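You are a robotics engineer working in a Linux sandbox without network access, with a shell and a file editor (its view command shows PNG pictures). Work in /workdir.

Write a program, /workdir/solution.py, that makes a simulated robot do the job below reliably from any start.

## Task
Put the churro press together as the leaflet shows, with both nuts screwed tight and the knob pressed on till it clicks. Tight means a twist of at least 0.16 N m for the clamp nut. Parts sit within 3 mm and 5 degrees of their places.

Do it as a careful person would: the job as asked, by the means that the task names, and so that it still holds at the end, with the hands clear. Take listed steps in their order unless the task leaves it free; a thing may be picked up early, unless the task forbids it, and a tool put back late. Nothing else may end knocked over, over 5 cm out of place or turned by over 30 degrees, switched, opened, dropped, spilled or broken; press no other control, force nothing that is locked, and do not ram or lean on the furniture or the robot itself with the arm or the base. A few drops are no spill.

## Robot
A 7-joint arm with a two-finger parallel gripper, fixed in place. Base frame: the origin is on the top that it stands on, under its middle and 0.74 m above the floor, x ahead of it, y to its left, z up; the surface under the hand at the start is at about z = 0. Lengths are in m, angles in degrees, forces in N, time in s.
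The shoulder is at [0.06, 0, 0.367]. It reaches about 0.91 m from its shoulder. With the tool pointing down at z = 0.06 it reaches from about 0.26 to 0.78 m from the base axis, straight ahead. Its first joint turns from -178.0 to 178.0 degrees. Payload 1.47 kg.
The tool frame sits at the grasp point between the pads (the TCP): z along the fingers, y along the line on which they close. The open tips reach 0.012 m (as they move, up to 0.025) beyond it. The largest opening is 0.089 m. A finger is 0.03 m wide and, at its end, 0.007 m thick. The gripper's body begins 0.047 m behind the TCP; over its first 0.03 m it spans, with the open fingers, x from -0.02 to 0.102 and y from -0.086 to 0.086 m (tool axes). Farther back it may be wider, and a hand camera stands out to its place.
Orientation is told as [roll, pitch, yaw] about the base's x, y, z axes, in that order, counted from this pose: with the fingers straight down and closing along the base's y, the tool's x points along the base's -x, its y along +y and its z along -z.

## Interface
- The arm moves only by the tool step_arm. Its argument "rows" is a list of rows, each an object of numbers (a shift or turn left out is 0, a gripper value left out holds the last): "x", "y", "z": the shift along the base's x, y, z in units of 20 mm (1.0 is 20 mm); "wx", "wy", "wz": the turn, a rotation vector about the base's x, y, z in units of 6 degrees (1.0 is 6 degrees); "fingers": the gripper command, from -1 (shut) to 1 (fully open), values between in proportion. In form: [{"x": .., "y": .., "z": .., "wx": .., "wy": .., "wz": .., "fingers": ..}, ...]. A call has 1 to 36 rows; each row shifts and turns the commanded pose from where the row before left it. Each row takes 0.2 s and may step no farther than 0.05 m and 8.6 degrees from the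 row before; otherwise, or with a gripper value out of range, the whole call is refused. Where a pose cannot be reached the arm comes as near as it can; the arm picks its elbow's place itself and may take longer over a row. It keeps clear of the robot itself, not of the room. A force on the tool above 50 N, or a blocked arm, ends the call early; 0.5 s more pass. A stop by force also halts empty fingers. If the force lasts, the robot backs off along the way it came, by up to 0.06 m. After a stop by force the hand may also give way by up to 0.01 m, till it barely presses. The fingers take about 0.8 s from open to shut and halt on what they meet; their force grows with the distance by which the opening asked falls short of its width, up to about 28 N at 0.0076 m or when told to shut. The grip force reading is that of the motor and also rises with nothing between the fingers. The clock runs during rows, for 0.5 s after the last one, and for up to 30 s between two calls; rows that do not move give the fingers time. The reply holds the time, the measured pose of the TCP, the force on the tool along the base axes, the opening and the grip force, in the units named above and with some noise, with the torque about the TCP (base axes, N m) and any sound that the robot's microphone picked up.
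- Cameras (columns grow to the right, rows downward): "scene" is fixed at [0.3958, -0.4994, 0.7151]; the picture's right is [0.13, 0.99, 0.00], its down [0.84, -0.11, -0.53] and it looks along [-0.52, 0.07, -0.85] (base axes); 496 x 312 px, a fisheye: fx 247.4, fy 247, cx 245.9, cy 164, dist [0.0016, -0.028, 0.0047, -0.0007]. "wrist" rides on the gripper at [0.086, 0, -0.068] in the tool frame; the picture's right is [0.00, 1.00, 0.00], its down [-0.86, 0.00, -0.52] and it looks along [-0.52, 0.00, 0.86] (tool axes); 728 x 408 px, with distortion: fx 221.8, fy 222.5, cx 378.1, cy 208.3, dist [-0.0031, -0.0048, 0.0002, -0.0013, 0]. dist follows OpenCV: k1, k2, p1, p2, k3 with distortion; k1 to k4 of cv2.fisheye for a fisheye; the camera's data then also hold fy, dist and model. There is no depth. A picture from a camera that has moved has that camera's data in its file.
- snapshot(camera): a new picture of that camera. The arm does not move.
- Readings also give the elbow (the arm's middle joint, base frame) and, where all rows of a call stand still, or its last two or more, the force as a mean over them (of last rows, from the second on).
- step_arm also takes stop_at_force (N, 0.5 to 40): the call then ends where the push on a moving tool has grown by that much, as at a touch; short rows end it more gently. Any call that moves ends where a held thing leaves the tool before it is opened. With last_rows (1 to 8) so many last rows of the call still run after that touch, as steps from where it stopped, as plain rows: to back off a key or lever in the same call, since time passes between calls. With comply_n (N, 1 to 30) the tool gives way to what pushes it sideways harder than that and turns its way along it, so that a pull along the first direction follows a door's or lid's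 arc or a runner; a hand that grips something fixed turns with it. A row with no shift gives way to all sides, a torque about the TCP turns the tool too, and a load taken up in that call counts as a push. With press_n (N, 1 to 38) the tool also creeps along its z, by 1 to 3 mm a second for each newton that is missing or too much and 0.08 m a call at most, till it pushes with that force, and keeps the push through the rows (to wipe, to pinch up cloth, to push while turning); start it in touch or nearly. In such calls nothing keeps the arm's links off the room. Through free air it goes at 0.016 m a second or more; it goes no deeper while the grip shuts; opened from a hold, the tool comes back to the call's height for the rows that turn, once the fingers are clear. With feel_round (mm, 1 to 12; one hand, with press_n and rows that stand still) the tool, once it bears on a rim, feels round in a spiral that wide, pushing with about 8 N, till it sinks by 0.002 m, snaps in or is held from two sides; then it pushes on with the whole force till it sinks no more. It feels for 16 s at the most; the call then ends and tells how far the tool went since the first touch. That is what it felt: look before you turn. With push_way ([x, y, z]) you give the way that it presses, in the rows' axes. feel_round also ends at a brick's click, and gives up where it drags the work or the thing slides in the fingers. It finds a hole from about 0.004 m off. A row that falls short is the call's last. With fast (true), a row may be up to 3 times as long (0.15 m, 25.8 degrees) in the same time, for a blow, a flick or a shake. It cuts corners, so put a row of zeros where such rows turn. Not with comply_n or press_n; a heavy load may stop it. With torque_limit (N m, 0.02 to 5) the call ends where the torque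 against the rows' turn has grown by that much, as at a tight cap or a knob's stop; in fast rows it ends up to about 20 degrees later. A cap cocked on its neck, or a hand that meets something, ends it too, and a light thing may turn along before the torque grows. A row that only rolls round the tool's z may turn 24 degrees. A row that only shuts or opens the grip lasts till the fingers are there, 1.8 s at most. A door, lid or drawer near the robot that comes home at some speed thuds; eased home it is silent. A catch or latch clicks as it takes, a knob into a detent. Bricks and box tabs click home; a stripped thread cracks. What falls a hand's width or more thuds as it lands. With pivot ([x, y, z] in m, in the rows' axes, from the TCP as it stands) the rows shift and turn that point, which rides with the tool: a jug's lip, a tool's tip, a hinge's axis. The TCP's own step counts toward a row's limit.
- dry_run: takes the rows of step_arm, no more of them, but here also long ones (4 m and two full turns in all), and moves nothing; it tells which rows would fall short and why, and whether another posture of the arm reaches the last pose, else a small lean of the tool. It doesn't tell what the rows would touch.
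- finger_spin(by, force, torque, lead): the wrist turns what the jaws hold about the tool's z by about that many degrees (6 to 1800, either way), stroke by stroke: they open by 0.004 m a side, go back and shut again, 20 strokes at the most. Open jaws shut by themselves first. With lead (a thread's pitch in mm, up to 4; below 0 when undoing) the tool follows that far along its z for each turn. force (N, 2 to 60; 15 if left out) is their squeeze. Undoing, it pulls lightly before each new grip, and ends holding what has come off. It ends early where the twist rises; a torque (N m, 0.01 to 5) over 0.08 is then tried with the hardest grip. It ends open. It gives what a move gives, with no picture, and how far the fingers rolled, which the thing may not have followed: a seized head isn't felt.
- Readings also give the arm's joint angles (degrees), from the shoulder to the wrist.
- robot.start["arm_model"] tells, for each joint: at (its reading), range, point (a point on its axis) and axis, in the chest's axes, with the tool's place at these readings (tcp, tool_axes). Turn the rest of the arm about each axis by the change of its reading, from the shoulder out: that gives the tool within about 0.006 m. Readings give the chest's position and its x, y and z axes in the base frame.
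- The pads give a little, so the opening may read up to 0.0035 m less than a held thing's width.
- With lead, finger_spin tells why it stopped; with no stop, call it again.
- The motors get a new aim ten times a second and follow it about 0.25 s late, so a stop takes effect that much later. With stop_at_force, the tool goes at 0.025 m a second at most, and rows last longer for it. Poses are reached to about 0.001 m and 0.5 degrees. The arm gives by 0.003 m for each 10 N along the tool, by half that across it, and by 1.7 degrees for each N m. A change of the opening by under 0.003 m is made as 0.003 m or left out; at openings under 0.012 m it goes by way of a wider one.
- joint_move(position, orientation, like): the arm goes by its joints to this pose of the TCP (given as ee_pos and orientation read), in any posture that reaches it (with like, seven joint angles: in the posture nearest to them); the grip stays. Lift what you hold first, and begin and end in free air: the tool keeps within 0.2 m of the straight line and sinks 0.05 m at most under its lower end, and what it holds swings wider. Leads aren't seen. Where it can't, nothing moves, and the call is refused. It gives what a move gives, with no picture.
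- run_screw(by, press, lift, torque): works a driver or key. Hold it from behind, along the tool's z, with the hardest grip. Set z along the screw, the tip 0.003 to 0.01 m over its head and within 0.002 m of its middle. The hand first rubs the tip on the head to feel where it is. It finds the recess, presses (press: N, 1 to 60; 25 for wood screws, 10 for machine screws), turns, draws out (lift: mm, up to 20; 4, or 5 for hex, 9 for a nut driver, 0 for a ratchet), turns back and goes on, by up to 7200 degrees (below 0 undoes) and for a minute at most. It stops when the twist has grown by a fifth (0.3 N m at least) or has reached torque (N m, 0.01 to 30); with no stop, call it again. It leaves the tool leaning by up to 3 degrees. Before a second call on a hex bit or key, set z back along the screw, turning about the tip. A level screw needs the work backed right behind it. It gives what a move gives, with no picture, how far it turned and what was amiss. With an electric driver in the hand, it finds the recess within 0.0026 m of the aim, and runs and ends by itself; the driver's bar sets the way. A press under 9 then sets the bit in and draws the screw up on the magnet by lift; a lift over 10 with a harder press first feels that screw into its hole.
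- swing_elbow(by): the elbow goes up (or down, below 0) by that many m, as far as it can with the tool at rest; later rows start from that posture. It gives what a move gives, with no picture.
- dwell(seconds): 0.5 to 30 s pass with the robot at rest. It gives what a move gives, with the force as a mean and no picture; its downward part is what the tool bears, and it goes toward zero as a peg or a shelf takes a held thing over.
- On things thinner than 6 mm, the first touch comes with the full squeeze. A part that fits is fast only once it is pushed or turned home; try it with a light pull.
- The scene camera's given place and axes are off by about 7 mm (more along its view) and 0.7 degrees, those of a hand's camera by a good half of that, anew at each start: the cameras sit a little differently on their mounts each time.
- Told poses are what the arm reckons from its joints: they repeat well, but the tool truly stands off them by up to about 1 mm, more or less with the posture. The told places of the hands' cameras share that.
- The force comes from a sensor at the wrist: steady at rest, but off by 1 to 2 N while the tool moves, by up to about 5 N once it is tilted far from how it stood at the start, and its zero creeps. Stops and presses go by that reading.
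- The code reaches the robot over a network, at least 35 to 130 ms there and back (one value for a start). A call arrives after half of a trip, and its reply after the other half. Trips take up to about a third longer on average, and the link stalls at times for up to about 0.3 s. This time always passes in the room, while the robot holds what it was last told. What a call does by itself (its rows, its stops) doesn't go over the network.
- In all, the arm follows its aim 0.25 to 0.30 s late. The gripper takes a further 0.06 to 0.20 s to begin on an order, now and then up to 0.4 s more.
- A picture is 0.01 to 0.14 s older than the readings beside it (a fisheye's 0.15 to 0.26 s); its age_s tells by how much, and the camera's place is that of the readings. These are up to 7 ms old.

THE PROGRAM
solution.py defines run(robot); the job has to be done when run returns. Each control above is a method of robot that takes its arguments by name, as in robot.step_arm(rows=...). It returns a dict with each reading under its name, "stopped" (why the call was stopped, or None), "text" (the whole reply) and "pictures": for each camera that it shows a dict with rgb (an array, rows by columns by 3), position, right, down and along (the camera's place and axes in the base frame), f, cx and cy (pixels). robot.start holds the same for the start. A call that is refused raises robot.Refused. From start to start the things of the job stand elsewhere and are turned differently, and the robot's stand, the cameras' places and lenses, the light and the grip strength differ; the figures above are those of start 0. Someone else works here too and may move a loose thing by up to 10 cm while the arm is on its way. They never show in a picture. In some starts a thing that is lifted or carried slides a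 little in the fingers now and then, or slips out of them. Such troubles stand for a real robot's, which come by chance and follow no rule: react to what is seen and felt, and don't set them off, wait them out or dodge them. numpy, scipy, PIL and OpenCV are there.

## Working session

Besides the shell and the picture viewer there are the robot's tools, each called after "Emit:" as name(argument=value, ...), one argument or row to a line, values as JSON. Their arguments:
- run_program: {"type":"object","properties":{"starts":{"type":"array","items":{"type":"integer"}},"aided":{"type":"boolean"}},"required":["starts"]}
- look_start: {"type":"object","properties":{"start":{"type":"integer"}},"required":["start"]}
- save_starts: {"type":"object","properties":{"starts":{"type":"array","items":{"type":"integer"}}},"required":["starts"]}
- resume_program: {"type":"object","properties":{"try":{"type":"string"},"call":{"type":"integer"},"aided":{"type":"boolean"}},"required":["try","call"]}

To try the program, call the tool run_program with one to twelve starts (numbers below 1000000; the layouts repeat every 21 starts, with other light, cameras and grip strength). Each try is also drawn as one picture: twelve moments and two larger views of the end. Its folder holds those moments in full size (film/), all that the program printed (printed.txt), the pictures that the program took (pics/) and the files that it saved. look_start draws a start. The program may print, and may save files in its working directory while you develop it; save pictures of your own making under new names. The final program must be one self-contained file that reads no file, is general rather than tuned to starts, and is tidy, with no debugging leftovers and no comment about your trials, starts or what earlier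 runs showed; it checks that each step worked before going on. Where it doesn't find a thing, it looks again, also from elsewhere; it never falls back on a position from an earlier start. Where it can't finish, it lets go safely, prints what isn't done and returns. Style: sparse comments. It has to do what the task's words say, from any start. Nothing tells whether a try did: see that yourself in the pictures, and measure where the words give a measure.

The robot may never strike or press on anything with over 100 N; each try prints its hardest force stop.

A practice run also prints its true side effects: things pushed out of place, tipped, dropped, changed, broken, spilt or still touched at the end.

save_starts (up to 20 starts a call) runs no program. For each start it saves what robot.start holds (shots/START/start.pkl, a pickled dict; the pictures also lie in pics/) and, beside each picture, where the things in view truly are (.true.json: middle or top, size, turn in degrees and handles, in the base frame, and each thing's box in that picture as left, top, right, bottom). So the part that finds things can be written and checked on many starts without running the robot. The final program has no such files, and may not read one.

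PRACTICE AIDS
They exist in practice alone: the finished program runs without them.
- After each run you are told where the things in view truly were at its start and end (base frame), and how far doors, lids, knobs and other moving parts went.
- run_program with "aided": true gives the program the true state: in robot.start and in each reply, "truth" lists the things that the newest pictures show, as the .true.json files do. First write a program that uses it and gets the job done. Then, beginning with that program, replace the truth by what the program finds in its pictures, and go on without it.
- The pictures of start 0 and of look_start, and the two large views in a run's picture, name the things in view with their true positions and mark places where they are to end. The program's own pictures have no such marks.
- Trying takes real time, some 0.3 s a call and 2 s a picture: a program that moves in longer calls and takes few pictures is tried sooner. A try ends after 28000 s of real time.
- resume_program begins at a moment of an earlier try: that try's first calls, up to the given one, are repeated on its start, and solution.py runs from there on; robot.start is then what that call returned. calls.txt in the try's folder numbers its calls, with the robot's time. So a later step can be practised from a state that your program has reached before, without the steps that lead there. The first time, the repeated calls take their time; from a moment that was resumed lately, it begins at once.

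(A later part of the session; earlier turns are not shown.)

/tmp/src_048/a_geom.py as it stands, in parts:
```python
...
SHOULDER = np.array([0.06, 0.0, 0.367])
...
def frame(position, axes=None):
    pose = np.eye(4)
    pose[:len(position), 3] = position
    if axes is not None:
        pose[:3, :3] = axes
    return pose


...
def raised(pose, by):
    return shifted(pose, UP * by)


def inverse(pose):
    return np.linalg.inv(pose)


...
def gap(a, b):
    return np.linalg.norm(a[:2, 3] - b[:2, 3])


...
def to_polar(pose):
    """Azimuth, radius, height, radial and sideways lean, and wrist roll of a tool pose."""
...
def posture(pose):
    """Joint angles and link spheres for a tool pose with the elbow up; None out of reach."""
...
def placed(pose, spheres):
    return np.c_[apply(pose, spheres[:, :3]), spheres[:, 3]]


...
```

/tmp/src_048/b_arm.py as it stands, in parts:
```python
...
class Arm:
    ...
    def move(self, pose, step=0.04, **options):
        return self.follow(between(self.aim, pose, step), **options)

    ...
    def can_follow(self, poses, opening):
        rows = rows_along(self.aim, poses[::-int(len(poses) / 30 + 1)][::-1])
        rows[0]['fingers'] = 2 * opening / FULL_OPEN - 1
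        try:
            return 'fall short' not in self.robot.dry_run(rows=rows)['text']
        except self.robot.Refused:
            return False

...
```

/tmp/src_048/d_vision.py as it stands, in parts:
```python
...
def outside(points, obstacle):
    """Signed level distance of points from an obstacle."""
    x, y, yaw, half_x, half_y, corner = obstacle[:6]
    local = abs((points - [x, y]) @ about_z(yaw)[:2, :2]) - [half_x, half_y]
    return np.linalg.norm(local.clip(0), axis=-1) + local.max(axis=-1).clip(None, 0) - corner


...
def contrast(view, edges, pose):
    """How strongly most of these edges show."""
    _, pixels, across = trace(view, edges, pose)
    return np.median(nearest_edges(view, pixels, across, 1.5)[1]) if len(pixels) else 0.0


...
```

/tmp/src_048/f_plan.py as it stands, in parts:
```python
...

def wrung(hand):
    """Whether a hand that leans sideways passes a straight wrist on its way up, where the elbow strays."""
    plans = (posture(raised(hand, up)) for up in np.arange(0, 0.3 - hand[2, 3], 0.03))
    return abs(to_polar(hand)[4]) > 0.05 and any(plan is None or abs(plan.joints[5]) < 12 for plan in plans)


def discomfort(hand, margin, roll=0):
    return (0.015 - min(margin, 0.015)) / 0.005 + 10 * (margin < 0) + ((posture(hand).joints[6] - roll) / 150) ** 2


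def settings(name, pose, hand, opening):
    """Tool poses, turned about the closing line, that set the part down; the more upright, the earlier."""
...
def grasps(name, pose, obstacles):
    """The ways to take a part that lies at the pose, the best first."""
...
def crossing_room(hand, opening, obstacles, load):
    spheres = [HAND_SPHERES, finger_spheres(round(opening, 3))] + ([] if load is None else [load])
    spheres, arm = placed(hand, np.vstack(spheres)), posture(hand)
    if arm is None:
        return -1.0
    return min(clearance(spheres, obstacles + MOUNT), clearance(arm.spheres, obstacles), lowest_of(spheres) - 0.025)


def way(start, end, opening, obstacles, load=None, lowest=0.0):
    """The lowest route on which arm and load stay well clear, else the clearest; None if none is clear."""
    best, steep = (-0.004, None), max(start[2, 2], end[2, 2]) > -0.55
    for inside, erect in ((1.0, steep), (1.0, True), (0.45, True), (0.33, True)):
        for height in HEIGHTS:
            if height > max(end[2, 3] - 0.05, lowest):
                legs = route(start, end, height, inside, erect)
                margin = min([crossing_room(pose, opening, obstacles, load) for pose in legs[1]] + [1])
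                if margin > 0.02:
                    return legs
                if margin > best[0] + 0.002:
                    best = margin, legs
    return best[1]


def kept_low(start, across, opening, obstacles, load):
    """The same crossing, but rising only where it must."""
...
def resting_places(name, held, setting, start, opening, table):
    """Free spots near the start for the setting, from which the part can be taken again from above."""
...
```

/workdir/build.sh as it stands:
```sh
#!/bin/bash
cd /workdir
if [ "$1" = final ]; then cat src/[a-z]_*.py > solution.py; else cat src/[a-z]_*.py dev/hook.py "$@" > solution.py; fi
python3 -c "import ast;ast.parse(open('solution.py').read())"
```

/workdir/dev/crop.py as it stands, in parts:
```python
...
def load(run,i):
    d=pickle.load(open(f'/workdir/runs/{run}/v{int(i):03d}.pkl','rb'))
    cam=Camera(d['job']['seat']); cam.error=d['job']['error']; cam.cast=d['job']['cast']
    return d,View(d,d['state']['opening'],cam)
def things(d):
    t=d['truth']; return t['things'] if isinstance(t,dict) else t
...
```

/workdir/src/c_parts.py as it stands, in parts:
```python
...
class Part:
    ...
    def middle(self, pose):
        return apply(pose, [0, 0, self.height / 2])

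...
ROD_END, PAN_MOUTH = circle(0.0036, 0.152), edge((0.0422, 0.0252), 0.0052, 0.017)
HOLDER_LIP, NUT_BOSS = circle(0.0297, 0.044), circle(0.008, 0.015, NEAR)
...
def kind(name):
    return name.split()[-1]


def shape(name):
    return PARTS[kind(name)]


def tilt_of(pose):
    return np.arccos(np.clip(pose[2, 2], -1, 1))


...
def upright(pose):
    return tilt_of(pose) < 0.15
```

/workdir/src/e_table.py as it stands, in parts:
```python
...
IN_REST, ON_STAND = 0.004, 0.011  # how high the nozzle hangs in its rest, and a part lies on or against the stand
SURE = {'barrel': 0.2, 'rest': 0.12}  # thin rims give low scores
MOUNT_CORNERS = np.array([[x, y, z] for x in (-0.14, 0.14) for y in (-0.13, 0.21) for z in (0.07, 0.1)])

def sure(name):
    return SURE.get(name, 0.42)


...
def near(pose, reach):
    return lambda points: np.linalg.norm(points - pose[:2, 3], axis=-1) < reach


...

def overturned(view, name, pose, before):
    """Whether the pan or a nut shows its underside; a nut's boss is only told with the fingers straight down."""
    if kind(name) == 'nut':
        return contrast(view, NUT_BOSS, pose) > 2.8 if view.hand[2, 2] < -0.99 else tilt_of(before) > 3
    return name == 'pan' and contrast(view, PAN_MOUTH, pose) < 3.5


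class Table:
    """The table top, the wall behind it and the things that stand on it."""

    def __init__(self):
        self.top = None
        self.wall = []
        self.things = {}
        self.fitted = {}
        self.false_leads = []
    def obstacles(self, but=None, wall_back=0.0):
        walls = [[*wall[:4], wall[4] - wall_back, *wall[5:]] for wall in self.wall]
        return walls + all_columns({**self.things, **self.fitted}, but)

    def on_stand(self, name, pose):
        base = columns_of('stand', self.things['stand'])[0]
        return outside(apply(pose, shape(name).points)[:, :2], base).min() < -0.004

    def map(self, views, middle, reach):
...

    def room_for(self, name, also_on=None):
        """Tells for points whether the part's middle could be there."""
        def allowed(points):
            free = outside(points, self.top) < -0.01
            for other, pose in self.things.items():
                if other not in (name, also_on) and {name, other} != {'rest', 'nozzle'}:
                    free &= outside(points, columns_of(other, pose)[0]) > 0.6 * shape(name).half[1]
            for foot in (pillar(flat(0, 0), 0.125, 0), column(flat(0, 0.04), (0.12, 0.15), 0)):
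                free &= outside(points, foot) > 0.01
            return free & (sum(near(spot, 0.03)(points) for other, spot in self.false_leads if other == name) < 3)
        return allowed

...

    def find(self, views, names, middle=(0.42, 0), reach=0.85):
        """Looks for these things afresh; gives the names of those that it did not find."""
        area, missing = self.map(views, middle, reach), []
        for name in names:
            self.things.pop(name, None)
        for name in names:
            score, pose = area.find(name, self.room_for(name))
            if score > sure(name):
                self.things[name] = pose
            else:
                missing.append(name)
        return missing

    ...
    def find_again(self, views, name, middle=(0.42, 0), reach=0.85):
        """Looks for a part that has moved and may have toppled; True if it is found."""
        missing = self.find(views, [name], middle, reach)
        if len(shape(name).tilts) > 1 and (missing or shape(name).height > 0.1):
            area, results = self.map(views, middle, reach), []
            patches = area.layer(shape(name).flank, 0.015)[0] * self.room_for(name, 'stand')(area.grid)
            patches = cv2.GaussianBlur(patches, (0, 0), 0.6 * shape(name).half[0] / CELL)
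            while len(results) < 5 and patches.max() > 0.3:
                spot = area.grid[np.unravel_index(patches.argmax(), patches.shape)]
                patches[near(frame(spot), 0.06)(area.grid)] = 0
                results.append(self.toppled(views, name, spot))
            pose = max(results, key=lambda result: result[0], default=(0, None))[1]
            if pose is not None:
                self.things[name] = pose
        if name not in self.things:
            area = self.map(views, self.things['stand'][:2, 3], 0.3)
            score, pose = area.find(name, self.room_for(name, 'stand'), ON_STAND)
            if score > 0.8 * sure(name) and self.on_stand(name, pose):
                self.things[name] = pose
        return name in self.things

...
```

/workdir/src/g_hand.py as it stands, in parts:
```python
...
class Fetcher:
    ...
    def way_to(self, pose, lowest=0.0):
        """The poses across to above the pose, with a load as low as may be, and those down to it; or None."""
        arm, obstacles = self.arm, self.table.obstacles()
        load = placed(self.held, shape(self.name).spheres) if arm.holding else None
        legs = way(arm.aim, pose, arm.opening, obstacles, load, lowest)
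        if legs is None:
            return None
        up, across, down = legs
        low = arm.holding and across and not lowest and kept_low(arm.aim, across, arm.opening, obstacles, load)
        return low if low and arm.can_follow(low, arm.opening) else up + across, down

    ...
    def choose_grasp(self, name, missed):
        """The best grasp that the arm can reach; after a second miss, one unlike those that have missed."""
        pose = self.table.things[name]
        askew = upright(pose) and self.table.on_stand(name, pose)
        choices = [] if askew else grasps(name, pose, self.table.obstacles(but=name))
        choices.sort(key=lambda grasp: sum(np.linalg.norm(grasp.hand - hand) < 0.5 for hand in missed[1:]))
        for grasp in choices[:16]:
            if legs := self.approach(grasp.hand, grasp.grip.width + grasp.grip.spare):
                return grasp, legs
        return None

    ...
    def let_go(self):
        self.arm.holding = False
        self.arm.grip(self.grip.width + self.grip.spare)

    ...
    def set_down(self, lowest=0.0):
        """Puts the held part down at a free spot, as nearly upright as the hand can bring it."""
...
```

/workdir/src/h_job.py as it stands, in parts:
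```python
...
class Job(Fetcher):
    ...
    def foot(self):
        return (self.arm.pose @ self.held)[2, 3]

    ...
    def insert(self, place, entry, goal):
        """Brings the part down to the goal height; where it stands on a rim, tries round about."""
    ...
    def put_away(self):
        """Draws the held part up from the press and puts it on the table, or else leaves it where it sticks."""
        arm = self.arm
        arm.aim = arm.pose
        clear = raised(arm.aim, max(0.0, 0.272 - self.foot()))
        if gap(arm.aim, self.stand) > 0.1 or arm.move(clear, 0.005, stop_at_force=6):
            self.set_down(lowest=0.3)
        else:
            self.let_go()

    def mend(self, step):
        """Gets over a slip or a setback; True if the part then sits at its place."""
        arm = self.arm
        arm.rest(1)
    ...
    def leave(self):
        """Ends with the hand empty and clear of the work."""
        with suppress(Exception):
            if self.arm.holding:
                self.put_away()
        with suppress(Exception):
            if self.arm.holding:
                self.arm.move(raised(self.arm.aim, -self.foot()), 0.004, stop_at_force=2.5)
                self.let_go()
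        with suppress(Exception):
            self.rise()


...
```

```bash
cd /workdir; python3 - <<'E'
def sub(p,a,b):
    s=open(p).read(); assert s.count(a)==1,(p,a,s.count(a)); open(p,'w').write(s.replace(a,b))
T='src/e_table.py'
s=open(T).read()
sub(T,s[s.index('def overturned('):s.index('class Table:')],'''def overturned(view, name, pose, before):
    """Whether the pan or a nut shows its underside; where a slanted view cannot tell, the earlier finding stands."""
    if name == 'pan' and contrast(view, PAN_MOUTH, pose) < 3.5:
        return True
    if view.hand[2, 2] > -0.99:
        return kind(name) in ('pan', 'nut') and tilt_of(before) > 3
    return kind(name) == 'nut' and contrast(view, NUT_BOSS, pose) > 2.8


''')
sub(T,'''    def room_for(self''','''    def doubts(self, name, points):
        return sum(near(spot, 0.03)(points) for other, spot in self.false_leads if other == name)

    def room_for(self''')
sub(T,'''            return free & (sum(near(spot, 0.03)(points) for other, spot in self.false_leads if other == name) < 3)
''','''            return free & (self.doubts(name, points) < 3)
''')
sub(T,'''            free = outside(points, self.top) < -0.01
''','''            free = (outside(points, self.top) < -0.01) & near(frame(SHOULDER), 0.92)(points)
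''')
sub(T,'''        missing = self.find(views, [name], middle, reach)
        if len(shape(name).tilts) > 1 and (missing or shape(name).height > 0.1):
            area, results = self.map(views, middle, reach), []
''','''        self.things.pop(name, None)
        area, results = self.map(views, middle, reach), []
        score, pose = area.find(name, self.room_for(name))
        if score > sure(name):
            self.things[name] = pose
        if len(shape(name).tilts) > 1 and (score < SURE or name == 'plunger'):  # its disc shows however it lies
''')
sub(T,'''    def find(self, views, names, middle=(0.42, 0), reach=0.85):
        """Looks for these things afresh; gives the names of those that it did not find."""
        area, missing = self.map(views, middle, reach), []
''','''    def find(self, views, names):
        """Looks for these things afresh; gives the names of those that it did not find."""
        area, missing = self.map(views, (0.42, 0), 0.85), []
''')
sub(T,'''SURE = {'barrel': 0.2, 'rest': 0.12}  # thin rims give low scores
''','''SURE, THIN_RIMS = 0.42, {'barrel': 0.2, 'rest': 0.12}  # the least scores of a match
''')
sub(T,"    return SURE.get(name, 0.42)","    return THIN_RIMS.get(name, SURE)")
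G='src/g_hand.py'
sub(G,'''        """The best grasp that the arm can reach; after a second miss, one unlike those that have missed."""
        pose = self.table.things[name]
        askew = upright(pose) and self.table.on_stand(name, pose)
''','''        """The best grasp that the arm can reach; after a second miss, one unlike those that have missed."""
        table, pose = self.table, self.table.things[name]
        askew = upright(pose) and table.on_stand(name, pose) or table.doubts(name, shape(name).middle(pose)[:2]) == 2
''')
sub(G,"grasps(name, pose, self.table.obstacles(but=name))","grasps(name, pose, table.obstacles(but=name))")
P='src/f_plan.py'
s=open(P).read()
sub(P,s[s.index('def wrung('):s.index('def discomfort(')],'''def wrings(poses):
    """Whether the wrist passes straight while the hand leans sideways; the elbow strays there."""
    bends = [plan.joints[5] if plan else 0 for plan in map(posture, poses)]
    return any(abs(to_polar(pose)[4]) > 0.05 and (abs(bend) < 12 or bend * before < 0)
               for pose, bend, before in zip(poses, bends, bends[:1] + bends))


def wrung(hand):
    return wrings([raised(hand, up) for up in np.arange(0, 0.3 - hand[2, 3], 0.03)])


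''')
sub(P,'''                margin = min([crossing_room(pose, opening, obstacles, load) for pose in legs[1]] + [1])
''','''                margin = min([crossing_room(pose, opening, obstacles, load) for pose in legs[1]] + [1])
                if wrings(legs[0][-1:] + legs[1]):
                    margin = min(margin, 0)
''')
sub(G,"        return low if low and arm.can_follow(low, arm.opening) else up + across, down",
      "        return low if low and not wrings(low) and arm.can_follow(low, arm.opening) else up + across, down")
J='src/h_job.py'
sub(J,'''        if gap(arm.aim, self.stand) > 0.1 or arm.move(clear, 0.005, stop_at_force=6):
            self.set_down(lowest=0.3)
        else:
            self.let_go()
''','''        if gap(arm.aim, self.stand) > 0.1 or arm.move(clear, 0.005, stop_at_force=6):
            with suppress(Failed):
                self.set_down(lowest=0.3)
            if arm.holding:
                arm.move(raised(arm.aim, -arm.aim[2, 3]), 0.004, stop_at_force=2.5)
        if arm.holding:
            self.let_go()
''')
sub(J,'''        """Draws the held part up from the press and puts it on the table, or else leaves it where it sticks."""''',
'''        """Puts the held part on the table: at a free spot, else straight down; one that sticks in the press stays."""''')
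sub(J,'''        with suppress(Exception):
            if self.arm.holding:
                self.arm.move(raised(self.arm.aim, -self.foot()), 0.004, stop_at_force=2.5)
                self.let_go()
''','')
E
cat > /tmp/d271.py <<'E'
import sys; sys.path.insert(0,'/workdir/dev')
from crop import *
np.set_printoptions(precision=3,suppress=True,linewidth=200)
d,v=load('051_start271',103)
t=Table(); t.__dict__.update(d['job']['table']); name='plunger'
grasp=v.hand; pose=t.things.pop(name); held=inverse(grasp)@pose
start=raised(grasp,0.045)
load_=placed(held,shape(name).spheres)
_,setting=settings(name,start@held,start,0.009)[0]
for hand in islice(resting_places(name,held,setting,start,0.027,t),3):
    legs=way(start,raised(hand,.025),0.009,t.obstacles(),load_)
    print(np.degrees(to_polar(hand)[3:]), wrings(legs[1]))
    low=kept_low(start,legs[1],0.009,t.obstacles(),load_)
    for L in (legs[1],low):
        print(wrings(L),[(tuple(np.round(posture(p).joints[4:6]).astype(int).tolist()) if posture(p) else None, round(np.degrees(to_polar(p)[4]))) for p in L])
E
python3 /tmp/d271.py
```

```text
(no output)
```

```bash
cd /workdir; cat >> /tmp/d271.py <<'E'
print(len(settings(name,start@held,start,0.009)))
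for _,setting in settings(name,start@held,start,0.009)[:9:2]:
  for hand in islice(resting_places(name,held,setting,start,0.027,t),2):
    legs=way(start,raised(hand,.025),0.009,t.obstacles(),load_)
    print(hand[:3,3],np.degrees(to_polar(hand)[3:]), np.degrees(tilt_of(hand@held)))
    low=kept_low(start,legs[1],0.009,t.obstacles(),load_)
    for L in (legs[1],low):
        print(wrings(L),[(*np.round(posture(p).joints[4:6]).astype(int).tolist(), round(np.degrees(to_polar(p)[4]))) if posture(p) else None for p in L])
E
python3 /tmp/d271.py
```

```text
34
[ 0.118 -0.449  0.071] [  13.549   43.424 -107.444] 21.000267557861402
False [(7, 14, 2), (14, 15, 4), (20, 17, 6), (26, 19, 8), (30, 22, 10), (34, 24, 12), (37, 27, 14), (39, 29, 17), (41, 32, 19), (43, 34, 21), (45, 37, 23), (46, 40, 25), (47, 42, 27), (48, 45, 29), (49, 48, 31), (50, 50, 33), (51, 53, 35), (52, 55, 37), (52, 58, 39), (53, 60, 41), (53, 63, 43)]
True [(0, -40, 0), (0, -33, 0), (0, -33, 0), (-7, -31, 2), (-15, -29, 4), (-24, -28, 6), (-33, -26, 8), (-44, -25, 10), (-55, -25, 12), (-67, -25, 14), (-67, -25, 14), None, None, (65, 15, 14), (65, 15, 14), (64, 18, 17), (64, 21, 19), (63, 24, 21), (63, 28, 23), (62, 31, 25), (62, 34, 27), (61, 36, 29), (61, 39, 31), (61, 42, 33), (61, 45, 35), (60, 48, 37), (60, 50, 39), (60, 53, 41), (60, 56, 43), (57, 58, 43), (55, 60, 43), (53, 63, 43)]
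[ 0.157 -0.442  0.071] [  13.549   43.424 -107.444] 21.00026755786137
False [(8, 14, 2), (15, 16, 4), (21, 17, 6), (26, 20, 9), (31, 22, 11), (35, 25, 13), (38, 27, 15), (40, 30, 17), (42, 33, 20), (44, 36, 22), (46, 39, 24), (47, 41, 26), (48, 44, 28), (49, 47, 30), (50, 50, 33), (51, 52, 35), (51, 55, 37), (52, 58, 39), (53, 60, 41), (53, 63, 43)]
True [(0, -40, 0), (0, -33, 0), (0, -33, 0), (-7, -31, 2), (-16, -29, 4), (-25, -27, 6), (-35, -26, 9), (-47, -25, 11), (-59, -24, 13), (-71, -25, 15), (-71, -25, 15), None, None, (64, 16, 15), (64, 16, 15), (64, 19, 17), (63, 23, 20), (63, 26, 22), (62, 29, 24), (62, 32, 26), (62, 35, 28), (61, 38, 30), (61, 41, 33), (61, 44, 35), (60, 47, 37), (60, 50, 39), (60, 53, 41), (60, 56, 43), (57, 58, 43), (55, 60, 43), (53, 63, 43)]
[ 0.112 -0.419  0.071] [  12.181   39.66  -107.197] 25.00021673782072
False [(7, 14, 2), (14, 16, 4), (19, 18, 6), (24, 20, 8), (28, 22, 10), (31, 25, 12), (34, 27, 14), (36, 30, 16), (39, 33, 18), (40, 35, 20), (42, 38, 22), (43, 41, 24), (44, 43, 26), (45, 46, 28), (46, 48, 30), (47, 51, 32), (48, 53, 34), (48, 56, 36), (49, 58, 38), (49, 61, 40)]
True [(0, -40, 0), (0, -33, 0), (0, -33, 0), (-7, -31, 2), (-14, -29, 4), (-23, -27, 6), (-33, -26, 8), (-43, -25, 10), (-55, -24, 12), (-67, -24, 14), (-67, -24, 14), None, None, (61, 15, 14), (61, 15, 14), (61, 18, 16), (60, 21, 18), (60, 24, 20), (60, 27, 22), (59, 30, 24), (59, 33, 26), (58, 36, 28), (58, 39, 30), (58, 42, 32), (57, 44, 34), (57, 47, 36), (57, 50, 38), (57, 52, 40), (54, 55, 40), (51, 58, 40), (49, 61, 40)]
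[ 0.148 -0.413  0.071] [  12.181   39.66  -107.197] 25.00021673782072
False [(7, 14, 2), (14, 16, 4), (19, 18, 6), (24, 20, 8), (28, 22, 10), (31, 25, 12), (34, 27, 14), (36, 30, 16), (39, 33, 18), (40, 35, 20), (42, 38, 22), (43, 41, 24), (44, 43, 26), (45, 46, 28), (46, 48, 30), (47, 51, 32), (48, 53, 34), (48, 56, 36), (49, 58, 38), (49, 61, 40)]
True [(0, -40, 0), (0, -33, 0), (0, -33, 0), (-7, -31, 2), (-14, -29, 4), (-23, -27, 6), (-33, -26, 8), (-43, -25, 10), (-55, -24, 12), (-67, -24, 14), (-67, -24, 14), None, None, (61, 15, 14), (61, 15, 14), (61, 18, 16), (60, 21, 18), (60, 24, 20), (60, 27, 22), (59, 30, 24), (59, 33, 26), (58, 36, 28), (58, 39, 30), (58, 42, 32), (57, 44, 34), (57, 47, 36), (57, 50, 38), (57, 52, 40), (54, 55, 40), (51, 58, 40), (49, 61, 40)]
[ 0.106 -0.39   0.072] [   9.654   32.067 -106.904] 33.00015124972204
False [(6, 14, 2), (11, 16, 3), (15, 18, 5), (19, 20, 6), (22, 23, 8), (25, 25, 10), (27, 27, 11), (29, 30, 13), (31, 32, 14), (33, 34, 16), (34, 37, 18), (35, 39, 19), (36, 41, 21), (37, 44, 22), (38, 46, 24), (39, 48, 26), (39, 51, 27), (40, 53, 29), (41, 55, 30), (41, 57, 32)]
True [(0, -40, 0), (0, -33, 0), (0, -33, 0), (-5, -31, 2), (-12, -29, 3), (-19, -27, 5), (-27, -25, 6), (-37, -24, 8), (-47, -22, 10), (-59, -21, 11), (-72, -21, 13), (-72, -21, 13), None, (70, 12, 13), (70, 12, 13), (67, 15, 14), (65, 17, 16), (63, 20, 18), (61, 23, 19), (60, 26, 21), (59, 28, 22), (58, 31, 24), (57, 33, 26), (56, 36, 27), (55, 38, 29), (54, 41, 30), (54, 43, 32), (49, 47, 32), (44, 52, 32), (41, 57, 32)]
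[ 0.101 -0.36   0.072] [   9.504   32.112 -106.636] 33.00015124972204
False [(6, 14, 2), (11, 16, 3), (15, 19, 5), (19, 21, 6), (22, 23, 8), (24, 25, 10), (27, 28, 11), (29, 30, 13), (31, 33, 14), (32, 35, 16), (34, 38, 18), (35, 40, 19), (36, 42, 21), (37, 45, 22), (38, 47, 24), (38, 50, 26), (39, 52, 27), (39, 54, 29), (40, 56, 31), (40, 58, 32)]
True [(0, -40, 0), (0, -33, 0), (0, -33, 0), (-5, -31, 2), (-12, -29, 3), (-19, -27, 5), (-27, -26, 6), (-36, -24, 8), (-46, -23, 10), (-57, -22, 11), (-69, -22, 13), (-69, -22, 13), None, (70, 12, 13), (70, 12, 13), (68, 15, 14), (65, 17, 16), (63, 20, 18), (62, 23, 19), (60, 25, 21), (59, 28, 22), (58, 31, 24), (57, 33, 26), (56, 36, 27), (55, 38, 29), (55, 41, 31), (54, 43, 32), (48, 48, 32), (44, 53, 32), (40, 58, 32)]
[ 0.106 -0.39   0.072] [   7.335   24.41  -106.917] 41.00011042311103
False [(4, 15, 1), (8, 17, 3), (12, 19, 4), (15, 21, 5), (17, 23, 6), (19, 25, 8), (21, 28, 9), (23, 30, 10), (24, 32, 12), (26, 34, 13), (27, 37, 14), (28, 39, 15), (29, 41, 17), (29, 43, 18), (30, 45, 19), (31, 48, 21), (31, 50, 22), (32, 52, 23), (32, 54, 24)]
True [(0, -40, 0), (0, -33, 0), (0, -33, 0), (-4, -31, 1), (-10, -28, 3), (-16, -26, 4), (-23, -24, 5), (-32, -21, 6), (-44, -20, 8), (-58, -18, 9), (-58, -18, 9), None, (63, 7, 9), (63, 7, 9), (60, 10, 10), (57, 12, 12), (55, 15, 13), (53, 18, 14), (51, 20, 15), (50, 23, 17), (49, 25, 18), (48, 28, 19), (47, 30, 21), (46, 33, 22), (45, 35, 23), (45, 37, 24), (39, 42, 24), (35, 48, 24), (32, 54, 24)]
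[ 0.101 -0.36   0.072] [   7.22    24.445 -106.646] 41.00011042311103
False [(4, 15, 1), (8, 17, 3), (12, 19, 4), (14, 21, 5), (17, 24, 6), (19, 26, 8), (21, 28, 9), (23, 31, 10), (24, 33, 12), (25, 35, 13), (26, 38, 14), (27, 40, 15), (28, 42, 17), (29, 44, 18), (30, 46, 19), (30, 49, 21), (31, 51, 22), (31, 53, 23), (32, 55, 24)]
True [(0, -40, 0), (0, -33, 0), (0, -33, 0), (-4, -31, 1), (-9, -29, 3), (-16, -26, 4), (-23, -24, 5), (-31, -22, 6), (-42, -20, 8), (-54, -19, 9), (-69, -18, 10), (-69, -18, 10), None, (61, 10, 10), (61, 10, 10), (58, 12, 12), (55, 15, 13), (53, 17, 14), (52, 20, 15), (51, 23, 17), (49, 25, 18), (48, 28, 19), (47, 30, 21), (47, 32, 22), (46, 35, 23), (45, 37, 24), (39, 43, 24), (35, 49, 24), (32, 55, 24)]
```

```bash
cd /workdir; ./build.sh dev/t_drop.py; rm -rf runs/0[0-2]*/v*.pkl runs/0[0-3]*/pics
```

```text
(no output)
```

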